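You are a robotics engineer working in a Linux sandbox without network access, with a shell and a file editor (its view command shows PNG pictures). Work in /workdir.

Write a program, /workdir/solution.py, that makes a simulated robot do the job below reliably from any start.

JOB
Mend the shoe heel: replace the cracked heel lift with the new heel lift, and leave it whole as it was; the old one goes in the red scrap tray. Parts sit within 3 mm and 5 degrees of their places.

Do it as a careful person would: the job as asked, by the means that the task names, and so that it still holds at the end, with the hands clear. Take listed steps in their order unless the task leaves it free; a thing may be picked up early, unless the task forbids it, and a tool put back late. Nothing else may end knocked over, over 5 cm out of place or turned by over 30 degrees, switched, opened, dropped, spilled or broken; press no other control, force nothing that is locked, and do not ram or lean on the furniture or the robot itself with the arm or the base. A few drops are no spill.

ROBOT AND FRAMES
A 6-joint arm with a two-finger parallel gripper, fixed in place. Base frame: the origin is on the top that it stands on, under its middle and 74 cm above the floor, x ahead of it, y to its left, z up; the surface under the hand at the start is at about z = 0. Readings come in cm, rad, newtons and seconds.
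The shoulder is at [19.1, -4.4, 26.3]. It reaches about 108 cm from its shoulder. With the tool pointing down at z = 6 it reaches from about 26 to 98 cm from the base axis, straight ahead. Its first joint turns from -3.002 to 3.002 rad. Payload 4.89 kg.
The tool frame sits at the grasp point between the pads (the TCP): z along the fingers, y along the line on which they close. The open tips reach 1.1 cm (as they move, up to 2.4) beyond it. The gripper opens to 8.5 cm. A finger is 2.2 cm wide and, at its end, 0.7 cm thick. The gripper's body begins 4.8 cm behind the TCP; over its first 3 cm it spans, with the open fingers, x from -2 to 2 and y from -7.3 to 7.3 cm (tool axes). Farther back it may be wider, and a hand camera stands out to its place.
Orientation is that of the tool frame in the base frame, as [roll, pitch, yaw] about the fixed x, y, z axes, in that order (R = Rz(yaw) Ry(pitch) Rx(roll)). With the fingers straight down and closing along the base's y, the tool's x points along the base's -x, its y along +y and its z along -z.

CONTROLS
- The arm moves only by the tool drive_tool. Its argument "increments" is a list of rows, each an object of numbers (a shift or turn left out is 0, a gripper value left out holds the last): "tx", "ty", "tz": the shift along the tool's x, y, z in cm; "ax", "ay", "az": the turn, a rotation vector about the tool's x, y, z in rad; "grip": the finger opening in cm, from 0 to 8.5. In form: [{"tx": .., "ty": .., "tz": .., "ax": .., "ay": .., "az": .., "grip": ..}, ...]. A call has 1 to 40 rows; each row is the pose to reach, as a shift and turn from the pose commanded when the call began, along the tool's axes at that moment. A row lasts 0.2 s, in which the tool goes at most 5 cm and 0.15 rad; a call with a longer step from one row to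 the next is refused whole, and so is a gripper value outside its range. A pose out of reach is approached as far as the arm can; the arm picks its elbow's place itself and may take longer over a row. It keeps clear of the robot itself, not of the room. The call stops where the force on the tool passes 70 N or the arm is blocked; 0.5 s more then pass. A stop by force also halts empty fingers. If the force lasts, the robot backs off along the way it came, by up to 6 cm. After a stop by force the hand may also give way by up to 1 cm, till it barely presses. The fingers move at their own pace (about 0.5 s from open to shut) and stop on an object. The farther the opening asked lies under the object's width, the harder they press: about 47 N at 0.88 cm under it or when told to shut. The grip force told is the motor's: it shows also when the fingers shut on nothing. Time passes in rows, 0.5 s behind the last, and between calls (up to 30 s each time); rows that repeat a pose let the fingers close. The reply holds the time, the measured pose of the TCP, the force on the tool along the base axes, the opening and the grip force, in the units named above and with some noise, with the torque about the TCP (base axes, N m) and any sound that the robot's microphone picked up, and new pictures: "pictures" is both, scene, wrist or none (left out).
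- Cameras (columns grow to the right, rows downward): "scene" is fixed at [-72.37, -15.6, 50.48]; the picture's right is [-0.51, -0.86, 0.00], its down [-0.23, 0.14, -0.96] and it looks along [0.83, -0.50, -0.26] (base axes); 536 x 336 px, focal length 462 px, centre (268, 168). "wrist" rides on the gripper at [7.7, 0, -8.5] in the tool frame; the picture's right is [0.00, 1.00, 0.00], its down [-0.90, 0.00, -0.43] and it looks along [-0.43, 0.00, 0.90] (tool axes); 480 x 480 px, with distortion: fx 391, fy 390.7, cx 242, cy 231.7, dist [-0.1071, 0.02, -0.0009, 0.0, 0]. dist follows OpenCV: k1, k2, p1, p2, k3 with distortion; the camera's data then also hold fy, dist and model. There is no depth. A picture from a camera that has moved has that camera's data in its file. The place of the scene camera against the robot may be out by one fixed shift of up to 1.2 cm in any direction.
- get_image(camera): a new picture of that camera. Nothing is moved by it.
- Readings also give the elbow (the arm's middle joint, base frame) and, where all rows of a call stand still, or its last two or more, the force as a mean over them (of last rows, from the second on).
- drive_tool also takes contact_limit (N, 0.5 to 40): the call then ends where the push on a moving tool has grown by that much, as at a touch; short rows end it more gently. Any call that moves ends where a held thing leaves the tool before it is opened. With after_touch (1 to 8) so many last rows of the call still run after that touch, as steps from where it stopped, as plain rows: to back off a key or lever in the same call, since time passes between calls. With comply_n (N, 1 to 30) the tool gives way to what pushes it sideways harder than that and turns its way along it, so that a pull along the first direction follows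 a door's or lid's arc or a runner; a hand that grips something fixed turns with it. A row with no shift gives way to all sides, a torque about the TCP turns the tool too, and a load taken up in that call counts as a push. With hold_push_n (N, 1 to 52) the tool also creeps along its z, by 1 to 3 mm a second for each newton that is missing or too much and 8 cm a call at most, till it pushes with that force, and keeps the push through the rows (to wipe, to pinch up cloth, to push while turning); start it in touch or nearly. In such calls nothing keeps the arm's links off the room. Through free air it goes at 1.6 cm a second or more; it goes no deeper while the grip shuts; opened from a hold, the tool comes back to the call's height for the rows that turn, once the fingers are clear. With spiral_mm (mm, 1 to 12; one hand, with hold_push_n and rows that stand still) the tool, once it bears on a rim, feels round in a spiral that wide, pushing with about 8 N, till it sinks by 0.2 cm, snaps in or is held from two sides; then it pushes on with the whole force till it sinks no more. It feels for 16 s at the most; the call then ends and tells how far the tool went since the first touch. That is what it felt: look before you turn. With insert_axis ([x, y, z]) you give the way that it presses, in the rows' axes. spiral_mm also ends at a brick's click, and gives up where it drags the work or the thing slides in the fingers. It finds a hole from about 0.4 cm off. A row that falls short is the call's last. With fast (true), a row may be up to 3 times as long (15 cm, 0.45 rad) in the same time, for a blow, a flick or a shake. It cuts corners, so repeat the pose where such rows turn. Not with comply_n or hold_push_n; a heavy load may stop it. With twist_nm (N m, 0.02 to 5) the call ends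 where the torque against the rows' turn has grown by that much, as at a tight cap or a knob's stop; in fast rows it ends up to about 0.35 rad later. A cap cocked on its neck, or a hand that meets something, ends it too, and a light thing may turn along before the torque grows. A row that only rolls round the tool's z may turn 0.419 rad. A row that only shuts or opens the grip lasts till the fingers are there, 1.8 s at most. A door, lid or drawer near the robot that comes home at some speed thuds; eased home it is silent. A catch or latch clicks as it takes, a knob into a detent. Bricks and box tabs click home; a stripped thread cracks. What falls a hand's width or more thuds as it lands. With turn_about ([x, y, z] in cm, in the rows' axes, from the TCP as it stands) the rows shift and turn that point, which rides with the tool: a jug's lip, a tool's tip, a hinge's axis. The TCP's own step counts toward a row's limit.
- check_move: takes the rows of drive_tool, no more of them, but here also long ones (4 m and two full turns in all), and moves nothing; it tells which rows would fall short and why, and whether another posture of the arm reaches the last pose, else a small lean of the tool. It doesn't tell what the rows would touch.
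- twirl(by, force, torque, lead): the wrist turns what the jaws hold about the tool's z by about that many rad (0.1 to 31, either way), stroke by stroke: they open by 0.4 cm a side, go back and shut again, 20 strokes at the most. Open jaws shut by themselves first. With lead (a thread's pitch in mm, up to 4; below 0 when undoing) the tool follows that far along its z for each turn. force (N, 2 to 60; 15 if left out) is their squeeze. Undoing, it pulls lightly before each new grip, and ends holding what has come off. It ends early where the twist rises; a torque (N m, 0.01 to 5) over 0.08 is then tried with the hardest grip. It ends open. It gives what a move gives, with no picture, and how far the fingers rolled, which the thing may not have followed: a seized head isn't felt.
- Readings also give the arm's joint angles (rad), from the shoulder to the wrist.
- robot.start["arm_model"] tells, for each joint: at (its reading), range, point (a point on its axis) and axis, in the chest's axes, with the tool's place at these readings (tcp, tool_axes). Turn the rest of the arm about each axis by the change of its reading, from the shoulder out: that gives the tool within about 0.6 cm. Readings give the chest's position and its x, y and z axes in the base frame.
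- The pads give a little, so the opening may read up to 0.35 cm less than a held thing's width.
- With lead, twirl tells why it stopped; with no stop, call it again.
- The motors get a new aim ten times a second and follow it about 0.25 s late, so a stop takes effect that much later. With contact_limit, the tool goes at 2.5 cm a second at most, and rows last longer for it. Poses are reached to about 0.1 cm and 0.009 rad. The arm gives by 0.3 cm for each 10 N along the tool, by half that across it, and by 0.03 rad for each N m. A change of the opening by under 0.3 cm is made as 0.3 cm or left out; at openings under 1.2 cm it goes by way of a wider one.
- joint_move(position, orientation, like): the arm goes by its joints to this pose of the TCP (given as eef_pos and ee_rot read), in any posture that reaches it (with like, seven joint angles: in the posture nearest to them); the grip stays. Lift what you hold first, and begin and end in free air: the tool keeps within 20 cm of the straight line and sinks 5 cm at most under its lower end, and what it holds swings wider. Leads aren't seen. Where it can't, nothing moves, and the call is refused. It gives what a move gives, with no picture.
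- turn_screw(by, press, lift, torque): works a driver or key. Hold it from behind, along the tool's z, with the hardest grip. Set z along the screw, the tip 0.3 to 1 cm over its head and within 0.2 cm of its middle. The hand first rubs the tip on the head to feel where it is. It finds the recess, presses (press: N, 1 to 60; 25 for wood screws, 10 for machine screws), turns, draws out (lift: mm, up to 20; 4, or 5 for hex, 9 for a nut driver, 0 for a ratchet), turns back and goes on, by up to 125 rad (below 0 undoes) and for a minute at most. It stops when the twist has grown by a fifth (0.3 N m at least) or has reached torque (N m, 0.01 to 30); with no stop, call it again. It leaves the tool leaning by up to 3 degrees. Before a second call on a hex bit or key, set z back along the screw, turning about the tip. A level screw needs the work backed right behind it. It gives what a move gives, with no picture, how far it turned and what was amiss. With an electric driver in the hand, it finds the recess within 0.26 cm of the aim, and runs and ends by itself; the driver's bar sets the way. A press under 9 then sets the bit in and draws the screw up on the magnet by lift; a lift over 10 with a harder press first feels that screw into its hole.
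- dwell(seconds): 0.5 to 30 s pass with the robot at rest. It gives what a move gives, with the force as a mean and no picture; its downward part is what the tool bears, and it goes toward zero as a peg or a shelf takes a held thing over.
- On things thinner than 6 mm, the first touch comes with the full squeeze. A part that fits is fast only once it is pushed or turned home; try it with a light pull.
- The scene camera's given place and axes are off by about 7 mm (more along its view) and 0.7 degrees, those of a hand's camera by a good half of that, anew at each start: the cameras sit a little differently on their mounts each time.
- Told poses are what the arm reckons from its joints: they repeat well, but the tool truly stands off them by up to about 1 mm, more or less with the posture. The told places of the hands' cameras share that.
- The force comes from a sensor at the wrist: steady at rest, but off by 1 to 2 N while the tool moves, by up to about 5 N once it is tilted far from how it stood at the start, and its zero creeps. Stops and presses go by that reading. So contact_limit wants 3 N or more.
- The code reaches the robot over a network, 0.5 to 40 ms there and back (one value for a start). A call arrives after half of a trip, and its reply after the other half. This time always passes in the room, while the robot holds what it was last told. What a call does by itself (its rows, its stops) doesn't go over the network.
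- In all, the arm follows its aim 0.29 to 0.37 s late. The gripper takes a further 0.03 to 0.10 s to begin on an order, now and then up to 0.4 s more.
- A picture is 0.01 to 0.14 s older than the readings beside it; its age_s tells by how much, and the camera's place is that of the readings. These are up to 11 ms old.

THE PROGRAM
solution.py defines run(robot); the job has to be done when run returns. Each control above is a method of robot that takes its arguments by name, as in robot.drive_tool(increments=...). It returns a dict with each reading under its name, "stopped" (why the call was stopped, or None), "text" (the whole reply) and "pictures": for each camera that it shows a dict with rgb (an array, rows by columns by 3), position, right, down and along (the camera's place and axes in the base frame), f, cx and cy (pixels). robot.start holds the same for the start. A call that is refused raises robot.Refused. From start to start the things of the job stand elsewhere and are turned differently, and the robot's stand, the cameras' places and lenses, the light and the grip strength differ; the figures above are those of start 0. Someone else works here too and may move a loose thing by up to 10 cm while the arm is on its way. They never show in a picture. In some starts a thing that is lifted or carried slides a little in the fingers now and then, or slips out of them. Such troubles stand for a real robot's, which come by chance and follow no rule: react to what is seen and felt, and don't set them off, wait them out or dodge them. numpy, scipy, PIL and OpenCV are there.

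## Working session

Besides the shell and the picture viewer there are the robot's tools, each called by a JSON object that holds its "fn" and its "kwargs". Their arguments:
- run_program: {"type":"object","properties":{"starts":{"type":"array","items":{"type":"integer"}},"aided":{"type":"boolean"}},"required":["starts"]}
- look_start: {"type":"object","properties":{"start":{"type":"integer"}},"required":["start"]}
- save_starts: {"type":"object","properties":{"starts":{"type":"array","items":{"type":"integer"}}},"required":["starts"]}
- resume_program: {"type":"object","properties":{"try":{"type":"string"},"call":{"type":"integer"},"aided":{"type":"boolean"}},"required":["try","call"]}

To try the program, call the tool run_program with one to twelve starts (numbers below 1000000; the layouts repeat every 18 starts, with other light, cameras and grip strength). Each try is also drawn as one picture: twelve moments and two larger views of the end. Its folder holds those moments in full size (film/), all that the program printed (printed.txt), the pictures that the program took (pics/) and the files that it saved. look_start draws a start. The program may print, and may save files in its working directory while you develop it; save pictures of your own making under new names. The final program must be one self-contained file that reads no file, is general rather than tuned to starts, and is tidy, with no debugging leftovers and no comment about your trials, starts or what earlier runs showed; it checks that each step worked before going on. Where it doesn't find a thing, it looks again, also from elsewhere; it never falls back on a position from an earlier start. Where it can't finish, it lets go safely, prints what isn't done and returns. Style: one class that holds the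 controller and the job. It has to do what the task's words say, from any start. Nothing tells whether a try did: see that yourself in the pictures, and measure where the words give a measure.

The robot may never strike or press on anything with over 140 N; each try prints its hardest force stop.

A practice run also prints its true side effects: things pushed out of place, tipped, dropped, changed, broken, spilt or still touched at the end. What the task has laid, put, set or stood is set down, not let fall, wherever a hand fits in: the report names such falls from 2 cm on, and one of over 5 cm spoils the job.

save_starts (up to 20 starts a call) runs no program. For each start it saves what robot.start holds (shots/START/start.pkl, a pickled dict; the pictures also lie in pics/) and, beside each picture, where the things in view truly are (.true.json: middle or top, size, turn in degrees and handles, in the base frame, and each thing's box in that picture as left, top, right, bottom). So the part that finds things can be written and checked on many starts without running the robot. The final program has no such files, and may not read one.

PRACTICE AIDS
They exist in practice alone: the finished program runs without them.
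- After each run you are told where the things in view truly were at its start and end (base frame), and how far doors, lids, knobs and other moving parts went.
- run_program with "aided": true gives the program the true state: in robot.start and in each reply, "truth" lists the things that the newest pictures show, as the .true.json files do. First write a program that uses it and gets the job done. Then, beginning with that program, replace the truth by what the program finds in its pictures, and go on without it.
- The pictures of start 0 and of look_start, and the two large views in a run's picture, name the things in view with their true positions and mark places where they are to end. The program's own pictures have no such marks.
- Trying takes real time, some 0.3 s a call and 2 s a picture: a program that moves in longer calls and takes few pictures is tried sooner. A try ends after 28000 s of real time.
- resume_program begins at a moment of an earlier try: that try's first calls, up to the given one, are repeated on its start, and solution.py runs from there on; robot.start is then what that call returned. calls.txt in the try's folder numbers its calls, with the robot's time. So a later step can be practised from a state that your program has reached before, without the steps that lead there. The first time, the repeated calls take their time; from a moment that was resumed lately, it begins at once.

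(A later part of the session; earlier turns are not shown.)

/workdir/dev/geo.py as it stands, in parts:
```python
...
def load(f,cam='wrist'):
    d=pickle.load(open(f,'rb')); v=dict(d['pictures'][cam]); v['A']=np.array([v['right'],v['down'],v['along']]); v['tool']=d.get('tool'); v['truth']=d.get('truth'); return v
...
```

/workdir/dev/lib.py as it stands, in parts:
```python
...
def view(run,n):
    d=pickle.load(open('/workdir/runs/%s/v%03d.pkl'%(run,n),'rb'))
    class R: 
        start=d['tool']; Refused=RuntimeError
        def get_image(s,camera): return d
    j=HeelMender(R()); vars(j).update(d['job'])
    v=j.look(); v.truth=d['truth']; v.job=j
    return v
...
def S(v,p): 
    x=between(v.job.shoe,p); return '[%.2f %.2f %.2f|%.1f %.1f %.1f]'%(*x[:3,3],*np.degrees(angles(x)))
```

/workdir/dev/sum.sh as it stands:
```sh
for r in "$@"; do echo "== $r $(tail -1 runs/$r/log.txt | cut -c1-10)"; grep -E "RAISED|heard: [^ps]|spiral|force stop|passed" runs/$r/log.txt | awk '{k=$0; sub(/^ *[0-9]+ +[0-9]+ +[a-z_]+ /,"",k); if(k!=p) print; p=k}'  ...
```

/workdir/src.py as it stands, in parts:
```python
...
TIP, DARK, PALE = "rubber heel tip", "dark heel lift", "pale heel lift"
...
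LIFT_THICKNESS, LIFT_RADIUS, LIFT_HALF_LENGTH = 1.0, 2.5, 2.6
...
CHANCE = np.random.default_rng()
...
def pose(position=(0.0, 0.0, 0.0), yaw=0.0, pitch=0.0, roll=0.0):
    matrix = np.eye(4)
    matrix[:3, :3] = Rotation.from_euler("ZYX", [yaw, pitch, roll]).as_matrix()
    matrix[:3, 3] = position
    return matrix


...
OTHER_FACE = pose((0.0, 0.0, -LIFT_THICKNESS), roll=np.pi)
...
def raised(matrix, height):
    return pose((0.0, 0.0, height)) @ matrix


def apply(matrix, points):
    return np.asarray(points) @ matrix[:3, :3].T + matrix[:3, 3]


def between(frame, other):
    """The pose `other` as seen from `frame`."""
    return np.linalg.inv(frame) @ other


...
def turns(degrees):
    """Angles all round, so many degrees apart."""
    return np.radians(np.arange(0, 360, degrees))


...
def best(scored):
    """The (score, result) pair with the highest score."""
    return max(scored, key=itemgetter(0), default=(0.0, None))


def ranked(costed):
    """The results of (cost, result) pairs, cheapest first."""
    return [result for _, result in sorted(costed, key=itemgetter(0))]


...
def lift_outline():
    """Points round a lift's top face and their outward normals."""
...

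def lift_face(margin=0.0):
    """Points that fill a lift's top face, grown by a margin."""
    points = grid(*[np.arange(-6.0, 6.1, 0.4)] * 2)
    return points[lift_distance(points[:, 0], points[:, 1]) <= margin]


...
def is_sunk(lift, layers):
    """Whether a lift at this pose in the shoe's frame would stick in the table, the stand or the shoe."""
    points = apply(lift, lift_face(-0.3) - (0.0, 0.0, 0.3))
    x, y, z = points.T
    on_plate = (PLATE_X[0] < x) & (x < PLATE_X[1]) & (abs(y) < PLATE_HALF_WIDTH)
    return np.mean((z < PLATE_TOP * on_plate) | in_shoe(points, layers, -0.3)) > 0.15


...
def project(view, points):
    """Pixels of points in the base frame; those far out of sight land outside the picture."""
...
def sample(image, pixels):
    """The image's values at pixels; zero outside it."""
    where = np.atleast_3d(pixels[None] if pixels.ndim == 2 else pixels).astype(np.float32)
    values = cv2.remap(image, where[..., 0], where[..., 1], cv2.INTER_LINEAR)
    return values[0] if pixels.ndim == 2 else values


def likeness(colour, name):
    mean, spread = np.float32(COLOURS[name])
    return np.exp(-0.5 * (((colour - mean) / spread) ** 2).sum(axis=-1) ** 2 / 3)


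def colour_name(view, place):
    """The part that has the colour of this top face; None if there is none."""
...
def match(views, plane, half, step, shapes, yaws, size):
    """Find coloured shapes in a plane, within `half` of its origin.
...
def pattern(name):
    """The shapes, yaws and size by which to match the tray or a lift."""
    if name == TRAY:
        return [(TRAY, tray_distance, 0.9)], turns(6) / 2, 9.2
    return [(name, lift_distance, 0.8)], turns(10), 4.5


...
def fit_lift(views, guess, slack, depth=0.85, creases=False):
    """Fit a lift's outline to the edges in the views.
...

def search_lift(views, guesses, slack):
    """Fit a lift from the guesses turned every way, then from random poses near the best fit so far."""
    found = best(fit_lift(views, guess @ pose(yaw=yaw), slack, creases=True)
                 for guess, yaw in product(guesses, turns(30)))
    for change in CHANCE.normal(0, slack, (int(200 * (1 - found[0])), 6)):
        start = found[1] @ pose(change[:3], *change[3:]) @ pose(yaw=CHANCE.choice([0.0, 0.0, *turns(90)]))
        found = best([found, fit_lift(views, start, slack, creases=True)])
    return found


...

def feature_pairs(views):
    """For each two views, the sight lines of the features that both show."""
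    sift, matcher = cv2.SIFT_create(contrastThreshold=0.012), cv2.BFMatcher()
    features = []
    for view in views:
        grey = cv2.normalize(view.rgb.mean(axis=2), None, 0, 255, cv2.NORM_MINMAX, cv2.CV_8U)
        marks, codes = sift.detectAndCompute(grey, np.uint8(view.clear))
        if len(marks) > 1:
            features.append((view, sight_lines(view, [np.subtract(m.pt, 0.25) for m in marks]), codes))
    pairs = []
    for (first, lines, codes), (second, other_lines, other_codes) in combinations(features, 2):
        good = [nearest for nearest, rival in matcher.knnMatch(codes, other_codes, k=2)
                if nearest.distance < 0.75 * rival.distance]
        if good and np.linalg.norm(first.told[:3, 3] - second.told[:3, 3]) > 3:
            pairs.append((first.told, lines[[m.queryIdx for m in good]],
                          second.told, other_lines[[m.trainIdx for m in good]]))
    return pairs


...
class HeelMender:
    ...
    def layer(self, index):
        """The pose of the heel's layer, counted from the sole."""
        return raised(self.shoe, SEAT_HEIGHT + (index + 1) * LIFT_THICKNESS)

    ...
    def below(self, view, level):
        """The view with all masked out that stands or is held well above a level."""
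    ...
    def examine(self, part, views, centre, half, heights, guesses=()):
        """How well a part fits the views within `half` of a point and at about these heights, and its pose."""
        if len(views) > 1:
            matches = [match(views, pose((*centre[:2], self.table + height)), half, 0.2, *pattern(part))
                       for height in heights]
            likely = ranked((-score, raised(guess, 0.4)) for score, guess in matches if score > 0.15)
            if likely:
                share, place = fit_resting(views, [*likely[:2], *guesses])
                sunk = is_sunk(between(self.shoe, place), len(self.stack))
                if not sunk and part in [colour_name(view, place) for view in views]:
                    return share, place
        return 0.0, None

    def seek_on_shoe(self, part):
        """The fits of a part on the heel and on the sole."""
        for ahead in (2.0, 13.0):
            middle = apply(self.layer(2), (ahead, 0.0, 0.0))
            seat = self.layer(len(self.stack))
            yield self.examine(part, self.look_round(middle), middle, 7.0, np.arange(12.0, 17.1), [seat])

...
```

```bash
cd /workdir && sh dev/sum.sh 027_start64 | head -50; sed -n '/^ *[45][0-9] /,/^ *85 /p' runs/027_start64/log.txt | cut -c1-190 | head -90; cat dev/cases.py | head -60
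```

```text
== 027_start64 2356  3260
 52    83 take_off RAISED Trouble('the rubber heel tip left the fingers')
 69   115 pick_up RAISED Trouble('the rubber heel tip could not be gripped where it lay')
112   187  take RAISED Trouble('the rubber heel tip is not where it was')
241   413   look_at RAISED Trouble('the hand did not get where it should')
603   600   begin_stroke RAISED Trouble('the fingers have no room to shift a loose part')
1100   918 pick_up RAISED Trouble('the rubber heel tip could not be gripped where it lay')
1302  1209   begin_stroke RAISED Trouble('the fingers have no room to shift a loose part')
1410  1455 pick_up RAISED Trouble('the rubber heel tip could not be gripped where it lay')
1463  1559   begin_stroke RAISED Trouble('the fingers have no room to shift a loose part')
1777  2017 pick_up RAISED Trouble('the rubber heel tip could not be gripped where it lay')
2116  2752   begin_stroke RAISED Trouble('the fingers have no room to shift a loose part')
2301  3145 locate RAISED Trouble('the rubber heel tip was not found')
2356  3260   begin_stroke RAISED Trouble('the fingers have no room to shift a loose part')
 40    60   look_at([69.43 29.29 14.86], (view37)) -> (view40) 
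 43    63   look_at([69.43 29.29 14.86], (view37, view40)) -> (view43) 
 43    63   examine(new heel lift, (view37, view40, view43), [69.43 29.29 14.86])
 43    63    rest (view37, view40, view43) -> (1.00, S[-15.11 -6.31 0.98|59.6 -0.0 0.0])
 43    63    colour [ 0.48  0.42 -0.94] new heel lift
 43    63    colour [ 0.49  0.43 -0.86] new heel lift
 43    63    colour [ 0.48  0.42 -0.93] new heel lift
 43    63   examine -> (1.00, S[-15.11 -6.31 0.98|59.6 -0.0 0.0]) 
 43    63  sight -> (1.00, S[-15.11 -6.31 0.98|59.6 -0.0 0.0]) (2.1s)
 43    63 place S[-15.11 -6.31 1.00|59.6 -0.0 0.0] ['cracked heel lift', 'pale heel lift', 'dark heel lift', 'rubber heel tip']
 43    63 take_off()
 46    72  colour [-0.   -0.02 -1.44] rubber heel tip
 48    76  grip(rubber heel tip, S[0.00 -0.00 15.80|0.0 0.0 0.0]) -> None 
 48    76  in_hand B[-0.69 0.00 -1.42|0.0 -0.1 0.0] hand S[0.70 0.03 17.21|-0.3 0.1 0.2]
 49    78     * drive_tool S[0.68 -0.09 18.50|0.1 0.1 -0.0] F [-0.1, -0.3, -0.4] w 5.0 41.7 ['heard: pop']
 50    80  INJECTED DROP rubber heel tip S[2.79 -1.03 18.90|-0.0 0.1 -0.0]
 52    83 take_off RAISED Trouble('the rubber heel tip left the fingers')
 52    83 locate(rubber heel tip)
 54    86  sight(rubber heel tip)
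 57    88      TRUTH black rubber heel tip S[3.16 -0.72 15.13|0.1 0.0 0.0] tilt 79
 57    88   look_at([75.83 12.16 28.67], ()) -> (view57) 
 60    92   look_at([75.83 12.16 28.67], (view57)) -> (view60) 
 63    96   look_at([75.83 12.16 28.67], (view57, view60)) -> (view63) 
 63    96   examine(rubber heel tip, (view57, view60, view63), [75.83 12.16 28.67])
 63    96    rest (view57, view60, view63) -> (0.68, S[3.55 -0.83 14.67|-1.6 78.6 -1.7])
 63    96    colour [-0.   -0.03 -1.32] rubber heel tip
 63    96    colour [ 0.05  0.03 -1.75] rubber heel tip
 63    96    colour [ 0.05  0.03 -1.93] rubber heel tip
 63    96   examine -> (0.68, S[3.55 -0.83 14.67|-1.6 78.6 -1.7]) (9.8s)
 63    96  sight -> (0.68, S[3.55 -0.83 14.67|-1.6 78.6 -1.7]) (10.0s)
 63    96 place S[3.55 -0.83 14.67|-1.6 78.6 -1.7] ['cracked heel lift', 'pale heel lift', 'dark heel lift']
 63    96 pick_up(rubber heel tip)
 63    96  choose_grasp(rubber heel tip) -> None 
 63    96  topple(S[3.55 -0.83 14.67|-1.6 78.6 -1.7], arr(4007, 3))
 63    96   begin_stroke([74.99  6.06 29.53], [-0.  7. -0.], arr(4007, 3))
 67   110   begin_stroke -> S[8.25 -0.82 18.14|-158.3 -0.8 -0.0] (1.5s)
 69   115      * drive_tool S[3.90 -0.76 18.32|-158.3 -0.6 0.1] F [-1.2, -0.1, 2.9] w 1.48 0.0 ['stopped in row 12: the force on the tool changed by as much as was ask']
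 69   115 pick_up RAISED Trouble('the rubber heel tip could not be gripped where it lay')
 69   115 locate(rubber heel tip)
 71   119  sight(rubber heel tip)
 74   120      TRUTH black rubber heel tip S[3.46 -0.62 15.13|0.1 0.0 0.0] tilt 53
 74   120   look_at([75.83 12.16 28.67], ()) -> (view74) 
 77   125   look_at([75.83 12.16 28.67], (view74)) -> (view77) 
 80   128   look_at([75.83 12.16 28.67], (view74, view77)) -> (view80) 
 80   128   examine(rubber heel tip, (view74, view77, view80), [75.83 12.16 28.67])
 80   128    rest (view74, view77, view80) -> (0.70, S[-0.03 0.01 14.81|-1.3 -0.0 0.0])
 80   128    colour [ 0.3   0.19 -1.47] dark heel lift
 80   128    colour [ 0.3   0.19 -1.3 ] dark heel lift
 80   128    colour [ 0.31  0.21 -1.41] dark heel lift
 80   128   examine -> (0.00, None) (4.2s)
 83   134   look_at([74.99 10.61 14.86]) -> (view83) 
 83   134   spot(rubber heel tip, view83) -> (0.31, S[-2.02 -1.99 1.00|-89.9 0.0 -0.0]) 
 86   137   look_at([73.84 16.18 14.86], ()) -> (view86) 
 89   140   look_at([73.84 16.18 14.86], (view86)) -> (view89) 
 92   145   look_at([73.84 16.18 14.86], (view86, view89)) -> (view92) 
 92   145   examine(rubber heel tip, (view86, view89, view92), [73.84 16.18 14.86])
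 92   145    rest (view86, view89, view92) -> (0.61, S[-2.32 -1.27 -1.28|-174.7 -54.9 -4.3])
 92   145   examine -> (0.00, None) (7.8s)
 95   156   look_at([83.82  6.15 14.87]) -> (view95) 
 95   156   spot(rubber heel tip, view95) -> (0.32, S[19.25 34.14 1.00|170.1 -0.0 -0.0]) 
 96   156   check  row 1, 2 (row 1: joint 3 at its end (1 is at the shoulder); short by 32.
 96   156   look_at([109.95  -5.13  14.86], ()) -> () 
 97   156   check  row 1, 2 (row 1: joint 3 at its end (1 is at the shoulder); short by 32.
 97   156   look_at([109.95  -5.13  14.86], ()) -> () 
 98   156   check  row 1, 2 (row 1: joint 3 at its end (1 is at the shoulder); short by 32.
 98   156   look_at([109.95  -5.13  14.86], ()) -> () 
 98   156   examine(rubber heel tip, (), [109.95  -5.13  14.86])
 98   156   examine -> (0.00, None) 
101   158   look_at([75.81  1.16 28.67], ()) -> (view101) 
104   162   look_at([75.81  1.16 28.67], (view101)) -> (view104) 
107   166   look_at([75.81  1.16 28.67], (view101, view104)) -> (view107) 
107   166   examine(rubber heel tip, (view101, view104, view107), [75.81  1.16 28.67])
107   166    rest (view101, view104, view107) -> (0.60, S[3.97 -0.79 16.71|-0.2 16.3 -0.2])
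107   166    colour [ 0.   -0.02 -1.37] rubber heel tip
107   166    colour [ 0.02 -0.01 -1.45] rubber heel tip
107   166    colour [-0.   -0.    0.06] None
107   166   examine -> (0.60, S[3.97 -0.79 16.71|-0.2 16.3 -0.2]) (9.2s)
107   166  sight -> (0.60, S[3.97 -0.79 16.71|-0.2 16.3 -0.2]) (21.9s)
107   166 place S[3.97 -0.79 16.71|-0.2 16.3 -0.2] ['cracked heel lift', 'pale heel lift', 'dark heel lift']
107   166 pick_up(rubber heel tip)
108   166  choose_grasp(rubber heel tip) -> (S[5.03 -0.79 17.84|-0.2 16.3 -0.2], 6.60) 
108   166  take(rubber heel tip, S[5.03 -0.79 17.84|-0.2 16.3 -0.2], 6.60)
112   187   fit (view112) S[3.97 -0.79 16.71|-0.2 16.3 -0.2] -> (0.24, S[3.93 -0.72 16.72|5.7 16.3 1.4])
112   187  take RAISED Trouble('the rubber heel tip is not where it was')
112   187 pick_up RAISED Trouble('the rubber heel tip is not where it was')
112   187 locate(rubber heel tip)
113   188  sight(rubber heel tip)
116   190   look_at([75.83 12.16 28.67], ()) -> (view116) 
119   194   look_at([75.83 12.16 28.67], (view116)) -> (view119) 
122   198   look_at([75.83 12.16 28.67], (view116, view119)) -> (view122) 
import glob, os, time
from lib import *
def cases():
    for d in sorted(glob.glob('/workdir/runs/01[6]_start*')):
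        if not os.path.exists(d+'/cases.pkl'): continue
        run=os.path.basename(d)
        for part, ns in pickle.load(open(d+'/cases.pkl','rb')):
            vs=[view(run,n) for n in ns]
            ts=[t for v in vs for t in (v.truth or []) if part in t['name'] and 'centre' in t]
            if not ts: continue
            yield run, part, ns, vs, ts[-1]
def err(place,t,v):
    c=apply(place,(0,0,-0.5)); tilt=np.degrees(np.arccos(place[2,2])); tt=min(t['tilt'],180-t['tilt'])
    return np.linalg.norm((c-t['centre'])[:2]), c[2]-t['centre'][2], np.degrees(wrap(angles(place)[0]-np.radians(t['yaw']))), tilt, tt
if __name__=='__main__':
    tiles=[]
    for i,(run,part,ns,vs,t) in enumerate(cases()):
        j=vs[0].job; c=np.array(t['centre'])
        views=[j.below(v,c[2]+0.5) if c[2]<j.table+8 else v for v in vs[:3]]
        hs=(0.5,1,1.5,2,2.5,3,3.5) if c[2]<j.table+8 else np.arange(12,17.1)
        t0=time.time()
        sc,g=best(j.match_levels(part,views,c+(0.7,-0.5,0),2.0,hs))
        sh,p=fit_resting(views,raised(g,0.4))
        e=err(p,t,vs[0])
        bad=e[0]>0.2 or abs(e[1])>0.2 or abs(e[2])>4 or abs(e[3]-e[4])>4
        print(i,run[4:],part[:6],S(vs[0],pose(c))[:-14],'tilt',t['tilt'],'match %.2f share %.2f'%(sc,sh),'err xy %.2f z %.2f yaw %.0f tilt %.0f/%.0f'%e,[ (colour_name(v,p) or '-')[0] for v in views],'BAD' if bad else '', '%.1f'%(time.time()-t0))
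```

```bash
cd /workdir && cat > /tmp/a.py <<'E'
import sys; sys.path.insert(0,'/workdir/dev')
from lib import *
rows=[]
for ns in ((57,60,63),(74,77,80)):
    r=[]
    for n in ns:
        v=view('027_start64',n)
        c=project(v,apply(v.job.shoe,[(2.5,0,15)]))[0]
        sc=2;half=110
        M=np.float32([[sc,0,(half-c[0])*sc],[0,sc,(half-c[1])*sc]])
        r.append(cv2.warpAffine(np.clip(v.rgb*1.6,0,255).astype(np.uint8),M,(2*half*sc,)*2,flags=cv2.INTER_CUBIC)[...,::-1])
    rows.append(np.hstack(r))
cv2.imwrite('view/w64.png',np.vstack(rows))
E
python3 /tmp/a.py
```

```text
(no output)
```

View /workdir/view/w64.png

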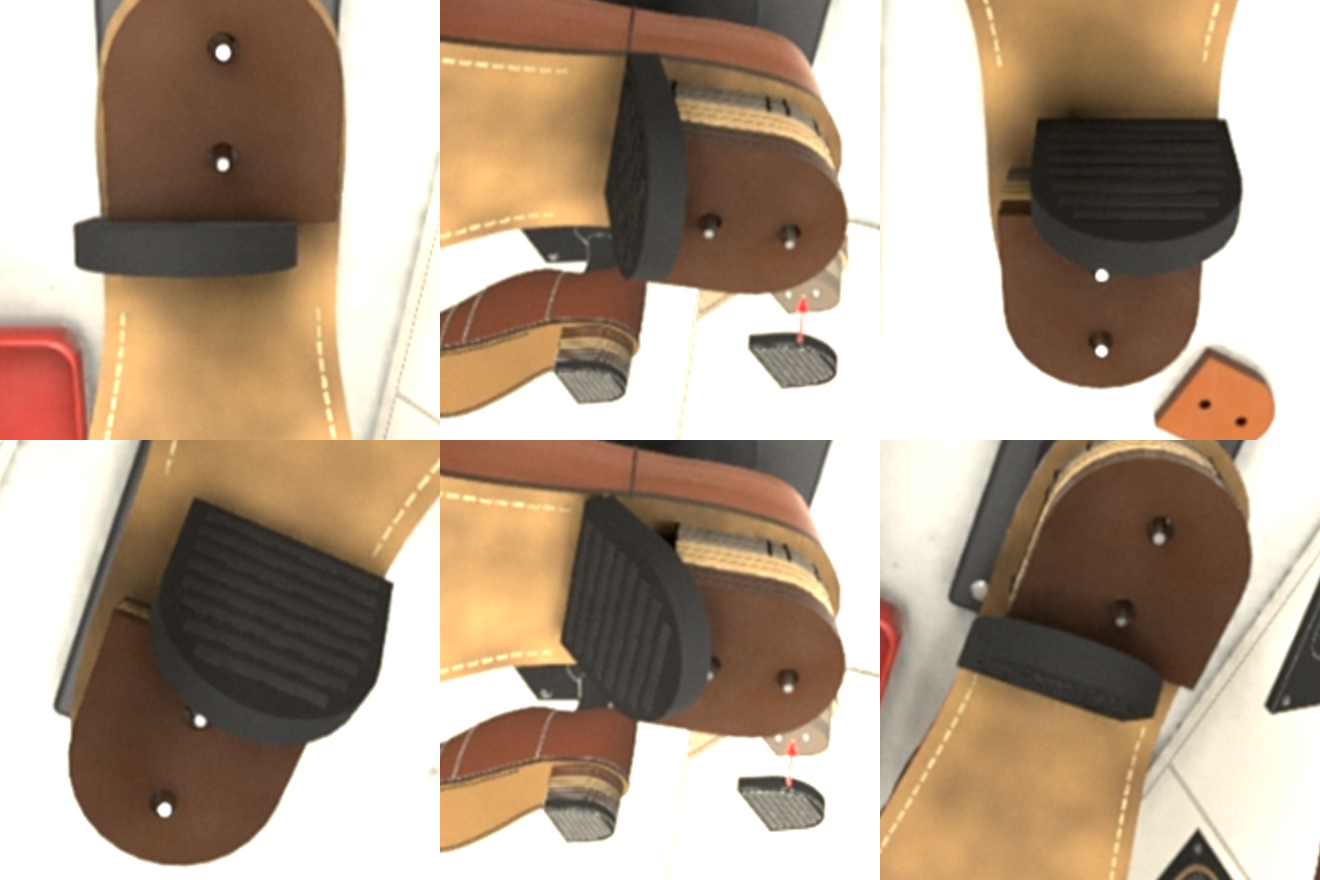

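```bash
cd /workdir && cp src.py dev/src_v5.py && cat > dev/collect2.py <<'E'
import re, glob, os
from lib import *
out=[]
for d in sorted(glob.glob('/workdir/runs/02[0-9]_start*')+glob.glob('/workdir/runs/01[7-9]_start*')):
    run=os.path.basename(d)
    if not os.path.exists(d+'/log.txt'): continue
    seen=set()
    for line in open(d+'/log.txt'):
        m=re.search(r'examine\((.*?), \((view.*?)\), \[(.*?)\]\)',line)
        if not m: continue
        part=m[1]; ns=[int(x) for x in re.findall(r'view(\d+)',m[2])]; c=np.array(m[3].split(),float)
        if len(ns)<2: continue
        try: vs=[view(run,n) for n in ns]
        except Exception as e: continue
        ts=[t for v in vs for t in (v.truth or []) if part in t['name'] and 'centre' in t]
        j=vs[-1].job
        shoe=c[2]>j.table+10
        t=ts[-1] if ts else None
        near=t is not None and np.linalg.norm(np.array(t['centre'])[:2]-c[:2])<(8 if shoe else 3.5) and (t['centre'][2]>j.table+9)==shoe
        key=(part,tuple(np.round(t['centre'],0)) if near else None, tuple(np.round(c/4)))
        if key in seen: continue
        seen.add(key)
        out.append((run,part,ns,c,t if near else None))
pickle.dump(out,open('/workdir/dev/cases2.pkl','wb'))
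tilt=lambda t:min(t['tilt'],180-t['tilt'])
print(len(out),'neg',sum(o[4] is None for o in out),'tilted',sum(o[4] is not None and tilt(o[4])>5 for o in out))
print(sorted(tilt(o[4]) for o in out if o[4] is not None and tilt(o[4])>5))
print([o for o in out if o[4] is not None and tilt(o[4])>5][-1])
E
cd dev && python3 collect2.py; nproc
```

```text
461 neg 266 tilted 49
[11, 11, 12, 12, 12, 12, 12, 13, 13, 13, 13, 14, 14, 14, 14, 15, 15, 15, 15, 16, 16, 17, 17, 17, 17, 17, 18, 21, 34, 44, 79, 86, 90, 90, 90, 90, 90, 90, 90, 90, 90, 90, 90, 90, 90, 90, 90, 90, 90]
('027_start70', 'cracked heel lift', [220, 223, 226], array([ 69.29, -52.25,  28.78]), {'name': 'cracked heel lift', 'centre': [67.1, -54.4, 27.0], 'size': [5.2, 5.0, 1.0], 'yaw': 44.0, 'tilt': 165, 'foot_top_z': [25.8, 28.1]})
2
```

```bash
cd /workdir && cat > dev/cases2.py <<'E'
import time, sys
from lib import *
import src
cases=pickle.load(open('/workdir/dev/cases2.pkl','rb'))
tilt=lambda t:min(t['tilt'],180-t['tilt'])
def one(case):
    run,part,ns,c,t=case
    vs=[view(run,n) for n in ns]; j=vs[-1].job
    t0=time.time()
    if c[2]>j.table+10: sh,p=j.examine(part,vs,c,7.0,np.arange(12.0,17.1),[j.layer(len(j.stack))])
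    else: sh,p=j.examine(part,[j.below(v,c[2]+1) for v in vs],c,2.5,np.arange(0.5,3.6,0.5))
    dt=time.time()-t0
    if t is None: return ('FALSE' if sh>0.3 else 'ok'),sh,(S(vs[0],p) if p is not None else ''),dt
    if p is None: return 'MISS',sh,S(vs[0],pose(t['centre']))[:-14]+' tilt %d'%tilt(t),dt
    e=apply(p,(0,0,-0.5))-t['centre']; tl=np.degrees(np.arccos(min(1,p[2,2])))
    bad=np.linalg.norm(e)>0.3 or abs(tl-tilt(t))>6
    return ('BAD' if bad else 'ok'),sh,S(vs[0],pose(t['centre']))[:-14]+' err %.2f tilt %.0f/%d'%(np.linalg.norm(e),tl,tilt(t)),dt
if __name__=='__main__':
    from multiprocessing import Pool
    cv2.setNumThreads(1)
    kind=sys.argv[1]
    sel=[i for i,c in enumerate(cases) if (kind=='neg')==(c[4] is None) and (kind=='neg' or (kind=='tilt')==(tilt(c[4])>5))]
    sel=sel[::int(sys.argv[2])] if len(sys.argv)>2 else sel
    with Pool(2) as P: res=P.map(one,[cases[i] for i in sel],1)
    for i,r in zip(sel,res):
        if r[0]!='ok': print(i,cases[i][0],cases[i][1][:6],cases[i][2],r[0],'%.2f'%r[1],r[2])
    print(Counter(r[0] for r in res),'mean time %.1f'%np.mean([r[3] for r in res]), 'ok shares',np.round(np.percentile([r[1] for r in res if r[0]=='ok'],[0,10,50]),2))
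E
cd dev && export OMP_NUM_THREADS=1 OPENBLAS_NUM_THREADS=1 && time python3 cases2.py tilt 2>&1 | grep -v Gimbal | grep -v 'return Rot'
```

```text
96 022_start54 dark h [1511, 1514, 1517] MISS 0.00 [-4.05 -15.77 2.54|9 tilt 90
137 023_start55 pale h [28, 32, 35] BAD 0.80 [5.60 6.12 1.23| err 0.16 tilt 23/15
198 026_start58 cracke [418, 421, 424] BAD 0.48 [2.64 -0.34 14.46|4 err 0.74 tilt 90/86
205 026_start59 rubber [57, 60, 63] BAD 0.48 [-0.45 -1.38 15.56|1 err 0.41 tilt 0/12
264 026_start62 cracke [153, 156, 159] BAD 0.46 [-0.66 -1.54 14.40|13 err 1.31 tilt 89/90
365 027_start64 rubber [57, 60, 63] MISS 0.00 [3.16 -0.72 14.63| tilt 79
413 027_start65 rubber [625, 628, 631] MISS 0.00 [-10.34 -9.70 2.62|9 tilt 90
429 027_start67 pale h [153, 156, 159] MISS 0.00 [6.08 0.77 13.26 tilt 17
432 027_start67 pale h [206, 209, 212] BAD 0.78 [6.08 0.77 13.26 err 0.21 tilt 11/17
456 027_start70 cracke [220, 223, 226] BAD 0.79 [5.07 -0.04 13.02|1 err 0.24 tilt 7/15
Counter({'ok': 39, 'BAD': 6, 'MISS': 4}) mean time 7.2 ok shares [0.69 0.73 0.86]
real	2m59.855s
user	5m47.760s
sys	0m0.505s
```

```bash
cd /workdir && python3 - <<'E'
s=open('src.py').read()
a=s.index('def search_lift(views, guesses, slack):'); b=s.index('def feature_pairs(views):')
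s=s[:a]+'''def cover_colour(views, name, point):
    """The pose near a point, at any attitude, in which a lift best covers what has a part's colour."""
    maps = [np.float32(likeness(view.colour, name) - 0.5) * view.clear for view in views]
    outline, normals = (values[::3] for values in lift_outline())
    body = [outline - 0.3 * normals - (0.0, 0.0, depth * LIFT_THICKNESS) for depth in (0.15, 0.85)]
    points = np.vstack([*body, outline + 0.5 * normals - (0.0, 0.0, LIFT_THICKNESS / 2)])
    weights = np.repeat((1, 1, -1), len(outline))
    places, attitudes = CHANCE.normal(point, 1.2, (3000, 3)), Rotation.random(3000)
    for spread in np.geomspace(0.6, 0.05, 12):
        spots = points @ attitudes.as_matrix().transpose(0, 2, 1) + places[:, None]
        scores = sum(sample(values, project(view, spots)) for view, values in zip(views, maps)) @ weights
        kept = np.argsort(-scores)[:100].repeat(10)
        places = places[kept] + CHANCE.normal(0, spread, (len(kept), 3))
        attitudes = attitudes[kept] * Rotation.from_rotvec(CHANCE.normal(0, spread / 2, (len(kept), 3)))
    return pose(places[0], *attitudes[0].as_euler("ZYX"))


def search_lift(views, guesses, slack, possible):
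    """Fit a lift from the guesses turned every way, then from random poses near the best fit so far."""
    def fit(start):
        share, place = fit_lift(views, start, slack, creases=True)
        place = place @ OTHER_FACE if place[2, 2] < 0 else place
        return (share, place) if possible(place) else (0.0, guesses[0])

    found = best(fit(guess @ pose(yaw=yaw)) for guess, yaw in product(guesses, turns(30)))
    for change in CHANCE.normal(0, slack, (int(200 * (1 - found[0])), 6)):
        start = found[1] @ pose(change[:3], *change[3:]) @ pose(yaw=CHANCE.choice([0.0, 0.0, *turns(90)]))
        found = best([found, fit(start)])
    return found


def fit_resting(views, name, guesses, possible):
    """Fit a part that rests near one of the guesses: flat, or else tilted if that fits better."""
    found = search_lift(views, guesses, (0.6, 0.6, 0.6, 0.2, 1e-4, 1e-4), possible)
    if found[0] < 0.92:
        guesses = [cover_colour(views, name, guesses[0][:3, 3]), *guesses]
        tilted = search_lift(views, guesses, (0.4, 0.4, 0.4, 0.15, 0.25, 0.25), possible)
        if tilted[0] > found[0] + 0.04 and tilted[1][2, 2] < 0.995:
            return tilted
    return found


'''+s[b:]
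old=s[s.index("        if len(views) > 1:\n            matches = [match(views, pose((*centre[:2], self.table + height))"):s.index("    def seek_on_shoe")]
new='''        def possible(place):
            sunk = is_sunk(between(self.shoe, place), len(self.stack))
            return not sunk and any(colour_name(view, place) == part for view in views)

        planes = [pose((*centre[:2], self.table + height)) for height in heights if len(views) > 1]
        matches = [match(views, plane, half, 0.2, *pattern(part)) for plane in planes]
        likely = ranked((-score, raised(guess, 0.4)) for score, guess in matches if score > 0.15)
        return fit_resting(views, part, [*likely[:2], *guesses], possible) if likely else (0.0, None)

'''
s=s.replace(old,new)
s=s.replace('def lift_face(margin=0.0):','@cache\ndef lift_face(margin=0.0):')
open('src.py','w').write(s)
E
cd dev && sed -i 's/if p is None: return/if sh==0: return/' cases2.py && export OMP_NUM_THREADS=1 OPENBLAS_NUM_THREADS=1 && time python3 -W ignore cases2.py tilt 2>&1
```

```text
96 022_start54 dark h [1511, 1514, 1517] MISS 0.00 [-4.05 -15.77 2.54|9 tilt 90
137 023_start55 pale h [28, 32, 35] BAD 0.75 [5.60 6.12 1.23| err 0.17 tilt 0/15
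432 027_start67 pale h [206, 209, 212] BAD 0.78 [6.08 0.77 13.26 err 0.21 tilt 11/17
Counter({'ok': 46, 'BAD': 2, 'MISS': 1}) mean time 5.1 ok shares [0.56 0.73 0.86]
real	2m8.925s
user	4m10.248s
sys	0m1.451s
```

```bash
cd /workdir/dev && export OMP_NUM_THREADS=1 OPENBLAS_NUM_THREADS=1 && time python3 -W ignore cases2.py flat 2>&1; cat > /tmp/b.py <<'E'
import sys; sys.path.insert(0,'/workdir/dev')
from cases2 import *
for ns in ((74,77,80),(101,104,107),(116,119,122)):
    v=view('027_start64',ns[0]); t=[t for t in v.truth if 'tip' in t['name'] and 'centre' in t][0]
    for k in range(2): print(one(('027_start64',TIP,ns,np.array([75.83,12.16,28.67]) if ns[0]!=101 else np.array([75.81,1.16,28.67]),t)))
E
python3 -W ignore /tmp/b.py
```

```text
54 021_start49 cracke [425, 428, 431] BAD 0.71 [-2.08 -12.08 0.9 err 0.30 tilt 7/0
285 026_start69 dark h [96, 99, 102] BAD 0.42 [-0.04 0.06 14.30| err 1.83 tilt 0/0
Counter({'ok': 144, 'BAD': 2}) mean time 2.1 ok shares [0.71 0.83 0.96]
('ok', 0.8175895765472313, '[3.46 -0.62 14.63| err 0.22 tilt 53/53', 10.88692021369934)
('ok', 0.8241042345276873, '[3.46 -0.62 14.63| err 0.22 tilt 53/53', 6.713734149932861)
('BAD', 0.6785714285714286, '[3.46 -0.62 14.63| err 0.39 tilt 55/53', 7.616171836853027)
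('BAD', 0.6, '[3.46 -0.62 14.63| err 0.38 tilt 59/53', 8.035618305206299)
('ok', 0.8278145695364238, '[3.46 -0.62 14.63| err 0.19 tilt 53/53', 5.543846130371094)
('ok', 0.8410596026490066, '[3.46 -0.62 14.63| err 0.19 tilt 53/53', 6.399718523025513)
real	2m38.783s
user	5m4.861s
sys	0m2.461s
```

```bash
cd /workdir/dev && export OMP_NUM_THREADS=1 OPENBLAS_NUM_THREADS=1 && grep -nE "^ *(8[0-9]|9[0-9]|10[0-5]) " ../runs/026_start69/log.txt | cut -c1-170 | head -30; time python3 -W ignore cases2.py neg 3 2>&1
```

```text
69: 81   131   look_at([ 70.27 -33.42  15.  ], ()) -> (view81) 
70: 82   131   check  row 1, 2 (row 1: joint 3 at its end (1 is at the shoulder); short by 1.3
71: 85   134   look_at([ 70.27 -33.42  15.  ], (view81)) -> (view85) 
72: 89   145   look_at([ 70.27 -33.42  15.  ], (view81, view85)) -> (view89) 
73: 89   145   examine(rubber heel tip, (view81, view85, view89), [ 70.27 -33.42  15.  ])
74: 89   145    rest (view81, view85, view89) -> (0.60, S[-1.80 1.82 0.98|89.1 -9.7 2.3])
75: 89   145    colour [ 0.   -0.02 -1.46] rubber heel tip
76: 89   145    colour [-0.   -0.03 -1.26] rubber heel tip
77: 89   145    colour [-0.01 -0.03 -0.99] rubber heel tip
78: 89   145   examine -> (0.60, S[-1.80 1.82 0.98|89.1 -9.7 2.3]) (13.9s)
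79: 89   145  sight -> (0.60, S[-1.80 1.82 0.98|89.1 -9.7 2.3]) (32.9s)
80: 89   145 place S[-1.80 1.82 1.00|89.1 0.0 -0.0] ['cracked heel lift', 'pale heel lift', 'dark heel lift']
81: 89   145 take_off()
82: 92   168  colour [ 0.06  0.01 -1.54] rubber heel tip
83: 92   168 take_off RAISED Trouble('the dark heel lift is not on top of the heel')
84: 92   168 locate(dark heel lift)
85: 93   169  sight(dark heel lift)
86: 96   171   look_at([ 65.72 -34.5   28.79], ()) -> (view96) 
87: 99   175   look_at([ 65.72 -34.5   28.79], (view96)) -> (view99) 
88:102   179   look_at([ 65.72 -34.5   28.79], (view96, view99)) -> (view102) 
89:102   179   examine(dark heel lift, (view96, view99, view102), [ 65.72 -34.5   28.79])
90:102   179    rest (view96, view99, view102) -> (0.61, S[0.04 -0.03 14.85|-7.9 -0.0 0.0])
91:102   179    colour [ 0.01 -0.01 -1.37] rubber heel tip
92:102   179    colour [ 0.01 -0.02 -1.41] rubber heel tip
93:102   179    colour [ 0.   -0.02 -1.45] rubber heel tip
94:102   179   examine -> (0.00, None) (14.6s)
95:105   199   look_at([ 67.13 -33.08  15.  ]) -> (view105) 
96:105   199   spot(dark heel lift, view105) -> (0.26, S[4.32 -10.71 1.00|124.9 0.0 0.0]) 
42 021_start48 dark h [253, 256, 259] FALSE 0.31 [3.61 -9.31 22.31|146.6 79.9 -31.4]
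107 022_start55 pale h [92, 95, 98] FALSE 0.40 [5.10 -0.42 13.28|-179.1 11.2 -1.7]
124 022_start57 pale h [294, 297, 300] FALSE 0.41 [5.06 -0.62 13.30|-86.1 19.0 14.1]
128 022_start57 rubber [435, 438, 441] FALSE 0.57 [3.78 9.30 9.93|179.6 3.4 55.7]
203 026_start58 cracke [570, 573, 576] FALSE 0.93 [17.20 -10.42 1.40|60.2 -0.0 -0.0]
240 026_start60 rubber [56, 59, 62] FALSE 0.31 [3.27 -10.37 19.91|26.6 -51.3 84.7]
246 026_start60 cracke [168, 171, 174] FALSE 0.33 [-0.48 -10.32 8.21|61.2 -69.2 -62.1]
258 026_start62 rubber [58, 61, 64] FALSE 0.53 [-1.91 8.92 14.88|-10.6 16.4 -65.3]
262 026_start62 pale h [121, 124, 127] FALSE 0.39 [5.29 -0.45 13.12|-89.8 5.7 17.6]
284 026_start69 rubber [81, 85, 89] FALSE 0.46 [-3.18 -1.09 4.30|176.6 56.7 -5.7]
288 026_start69 dark h [129, 132, 135] FALSE 0.63 [4.52 0.52 14.40|91.2 0.0 0.0]
350 026_start69 rubber [2081, 2084, 2087] FALSE 0.42 [-2.17 -1.61 1.74|-89.8 0.0 0.0]
359 027_start63 cracke [193, 196, 199] FALSE 0.31 [2.78 -5.54 13.76|89.6 0.0 -0.0]
368 027_start64 rubber [128, 131, 134] FALSE 0.47 [7.17 -0.46 1.80|-91.2 -0.0 -0.0]
371 027_start64 rubber [230, 233, 236] FALSE 0.45 [26.81 -51.05 10.42|89.9 -0.0 0.0]
374 027_start64 rubber [595, 599, 603] FALSE 0.42 [-1.63 -58.18 2.56|90.1 -0.0 -0.0]
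377 027_start64 rubber [929, 932, 935] FALSE 0.37 [8.80 -54.81 1.62|76.3 -20.8 15.1]
380 027_start64 rubber [1076, 1079, 1082] FALSE 0.34 [17.05 10.04 5.90|-110.0 -31.8 -81.1]
383 027_start64 rubber [1153, 1156, 1159] FALSE 0.52 [7.15 -0.42 1.68|-91.9 -0.0 -0.0]
392 027_start64 rubber [1818, 1821, 1824] FALSE 0.49 [-1.95 -42.01 2.25|91.7 67.9 2.1]
395 027_start64 rubber [1939, 1942, 1945] FALSE 0.34 [-20.35 -43.59 0.93|89.8 11.3 -0.2]
399 027_start65 rubber [69, 72, 75] FALSE 0.54 [6.52 -2.26 1.54|1.7 -0.0 0.0]
419 027_start66 pale h [126, 129, 132] FALSE 0.41 [5.24 -0.43 13.12|178.0 0.0 -0.0]
427 027_start67 dark h [105, 108, 111] FALSE 0.34 [-4.43 2.09 16.05|75.6 -16.4 -11.3]
439 027_start67 pale h [527, 530, 533] FALSE 0.52 [-32.21 -10.78 0.85|0.8 0.0 -0.0]
442 027_start67 cracke [581, 584, 587] FALSE 0.47 [8.73 7.45 19.29|171.2 -7.5 -67.5]
Counter({'ok': 63, 'FALSE': 26}) mean time 4.4 ok shares [0. 0. 0.]
real	3m21.223s
user	6m5.144s
sys	0m1.647s
```

```bash
cd /workdir/dev && cat > cases3.py <<'E'
from cases2 import *
def two(case):
    run,part,ns,c,t=case
    vs=[view(run,n) for n in ns]; j=vs[-1].job
    if c[2]>j.table+10: sh,p=j.examine(part,vs,c,7.0,np.arange(12.0,17.1),[j.layer(len(j.stack))])
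    else: sh,p=j.examine(part,[j.below(v,c[2]+1) for v in vs],c,2.5,np.arange(0.5,3.6,0.5))
    return sh,p
if __name__=='__main__':
    from multiprocessing import Pool
    cv2.setNumThreads(1)
    with Pool(2) as P: res=P.map(two,cases,1)
    pickle.dump(res,open('/workdir/dev/res3.pkl','wb'))
E
export OMP_NUM_THREADS=1 OPENBLAS_NUM_THREADS=1; time python3 -W ignore cases3.py
```

```text
Still running in the background as job /tmp/bash_jobs.1000/7813113e492a (pid 6471).
```

```bash
cd /workdir/dev && cat /tmp/bash_jobs.1000/7813113e492a/stderr; cat > /tmp/c.py <<'E'
import sys; sys.path.insert(0,'/workdir/dev')
from cases2 import *
res=pickle.load(open('/workdir/dev/res3.pkl','rb'))
rows=[]
for i,(case,(sh,p)) in enumerate(zip(cases,res)):
    if sh<0.3: continue
    run,part,ns,c,t=case
    vs=[view(run,n) for n in ns]; j=vs[-1].job
    if c[2]<j.table+10: vs=[j.below(v,c[2]+1) for v in vs]
    ts=[u for v in vs for u in (v.truth or []) if part in u['name'] and 'centre' in u]
    true=bool(ts) and np.linalg.norm(apply(p,(0,0,-0.5))-ts[-1]['centre'])<0.8
    names=[colour_name(v,p) for v in vs]
    vis=[sample(v.clear,project(v,apply(p,lift_face(-0.5)))).mean() for v in vs]
    o,n=lift_outline()
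    lk=[];out=[]
    for v in vs:
        px=project(v,apply(p,lift_face(-0.5))); k=sample(v.clear,px)>0.99
        lk.append(likeness(sample(v.colour,px)[k],part).mean() if k.sum()>20 else np.nan)
        px=project(v,apply(p,o+0.9*n-(0,0,0.5))); k=sample(v.clear,px)>0.99
        out.append(likeness(sample(v.colour,px)[k],part).mean() if k.sum()>10 else np.nan)
    rows.append((i,true,sh,part,sum(x==part for x in names),sum(x>0.2 for x in vis),np.array(lk),np.array(out),S(vs[0],p),bool(ts)))
pickle.dump(rows,open('/tmp/rows.pkl','wb'))
T=[r for r in rows if r[1]]; F=[r for r in rows if not r[1]]
print(len(T),len(F))
print('true agree',Counter((r[4],r[5]) for r in T)); print('false agree',Counter((r[4],r[5]) for r in F))
print('true share',np.percentile([r[2] for r in T],[0,2,5,10,50]).round(2))
print('true lk',np.percentile([np.nanmean(r[6]) for r in T],[0,2,5,10,50]).round(2), 'diff',np.percentile([np.nanmean(r[6]-r[7]) for r in T],[0,2,5,10,50]).round(2))
print('false lk',np.percentile([np.nanmean(r[6]) for r in F],[50,75,90,100]).round(2), 'diff',np.percentile([np.nanmean(r[6]-r[7]) for r in F],[50,75,90,100]).round(2))
for r in sorted(T,key=lambda r:np.nanmean(r[6]-r[7]))[:8]: print('T',r[0],'%.2f'%r[2],r[3][:6],r[4],r[5],r[6].round(2),r[7].round(2),r[8])
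for r in F:
    if r[2]>0.52: print('F',r[0],'%.2f'%r[2],r[3][:6],r[4],r[5],r[6].round(2),r[7].round(2),r[8],r[9])
E
python3 -W ignore /tmp/c.py
```

```text
real	13m55.492s
user	26m34.899s
sys	0m8.455s
194 65
true agree Counter({(3, np.int64(3)): 185, (2, np.int64(3)): 5, (1, np.int64(3)): 2, (2, np.int64(2)): 2})
false agree Counter({(3, np.int64(3)): 34, (2, np.int64(3)): 10, (1, np.int64(1)): 7, (1, np.int64(3)): 7, (1, np.int64(2)): 4, (2, np.int64(2)): 3})
true share [0.55 0.69 0.74 0.79 0.91]
true lk [0.35 0.43 0.55 0.59 0.93] diff [0.22 0.38 0.45 0.51 0.92]
false lk [0.78 0.96 0.98 1.  ] diff [0.35 0.6  0.66 0.75]
T 158 0.77 dark h 1 3 [0.02 0.98 0.06] [0.05 0.   0.35] [-5.06 -13.97 2.59|-53.3 0.1 89.5]
T 94 0.81 dark h 2 3 [0.21 0.11 0.91] [0.07 0.37 0.  ] [-3.64 -15.57 2.64|-52.7 0.0 -89.4]
T 97 0.80 dark h 1 3 [0.06 0.99 0.  ] [0.08 0.   0.11] [-4.27 -16.12 2.53|-52.8 -0.2 88.5]
T 429 0.90 pale h 3 3 [0.97 0.74 0.85] [0.47 0.52 0.48] [5.96 0.72 13.76|-143.3 14.3 8.4]
T 432 0.78 pale h 3 3 [0.88 0.97 0.84] [0.52 0.47 0.55] [6.07 0.70 13.58|-144.9 7.6 7.6]
T 201 0.80 cracke 2 2 [ nan 0.35 0.43] [nan  0.  0.] [3.16 -0.45 14.55|0.4 85.2 6.0]
T 445 0.89 pale h 3 3 [0.93 0.91 0.89] [0.42 0.51 0.54] [5.94 0.43 13.70|-153.0 15.4 5.7]
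T 423 0.91 cracke 3 3 [0.64 0.33 0.35] [0. 0. 0.] [17.25 -10.36 1.39|60.2 -0.0 0.0]
F 128 0.57 rubber 1 1 [ nan  nan 0.98] [ nan  nan 0.44] [3.66 10.60 9.30|136.2 45.3 18.3] True
F 203 0.94 cracke 3 3 [0.89 0.48 0.74] [0. 0. 0.] [17.19 -10.42 1.40|60.0 -0.0 0.0] False
F 235 0.79 cracke 3 3 [0.68 0.45 0.75] [0.01 0.   0.02] [1.35 -34.86 0.96|7.5 -0.0 0.0] False
F 236 0.87 cracke 3 3 [0.87 0.36 0.7 ] [0. 0. 0.] [16.98 -10.53 1.37|89.8 -0.0 -0.0] False
F 288 0.59 dark h 1 2 [ nan 0.05 0.27] [nan  0.  0.] [4.47 0.56 14.35|90.3 0.0 0.0] True
F 370 0.68 rubber 2 2 [0.99 0.97  nan] [0.93 0.66  nan] [4.88 -4.54 3.07|76.0 53.1 -9.3] True
F 371 0.64 rubber 3 3 [0.94 0.98 0.97] [0.37 0.54 0.53] [30.62 -55.71 1.69|108.1 -32.9 -15.7] True
F 377 0.60 rubber 1 3 [0.68 0.   0.  ] [0.09 0.   0.  ] [9.75 -51.27 4.37|-1.2 1.5 53.7] True
F 399 0.55 rubber 3 3 [0.98 0.97 0.97] [0.69 0.34 0.64] [6.22 -2.36 2.11|-90.0 -0.0 0.0] True
F 439 0.52 pale h 3 3 [0.82 0.71 0.72] [0.44 0.4  0.48] [-32.24 -10.82 0.91|0.6 0.0 -0.0] True
F 448 0.55 rubber 2 3 [0.   0.81 0.  ] [0.   0.28 0.01] [-2.96 11.37 8.53|54.9 67.7 -24.0] True
```

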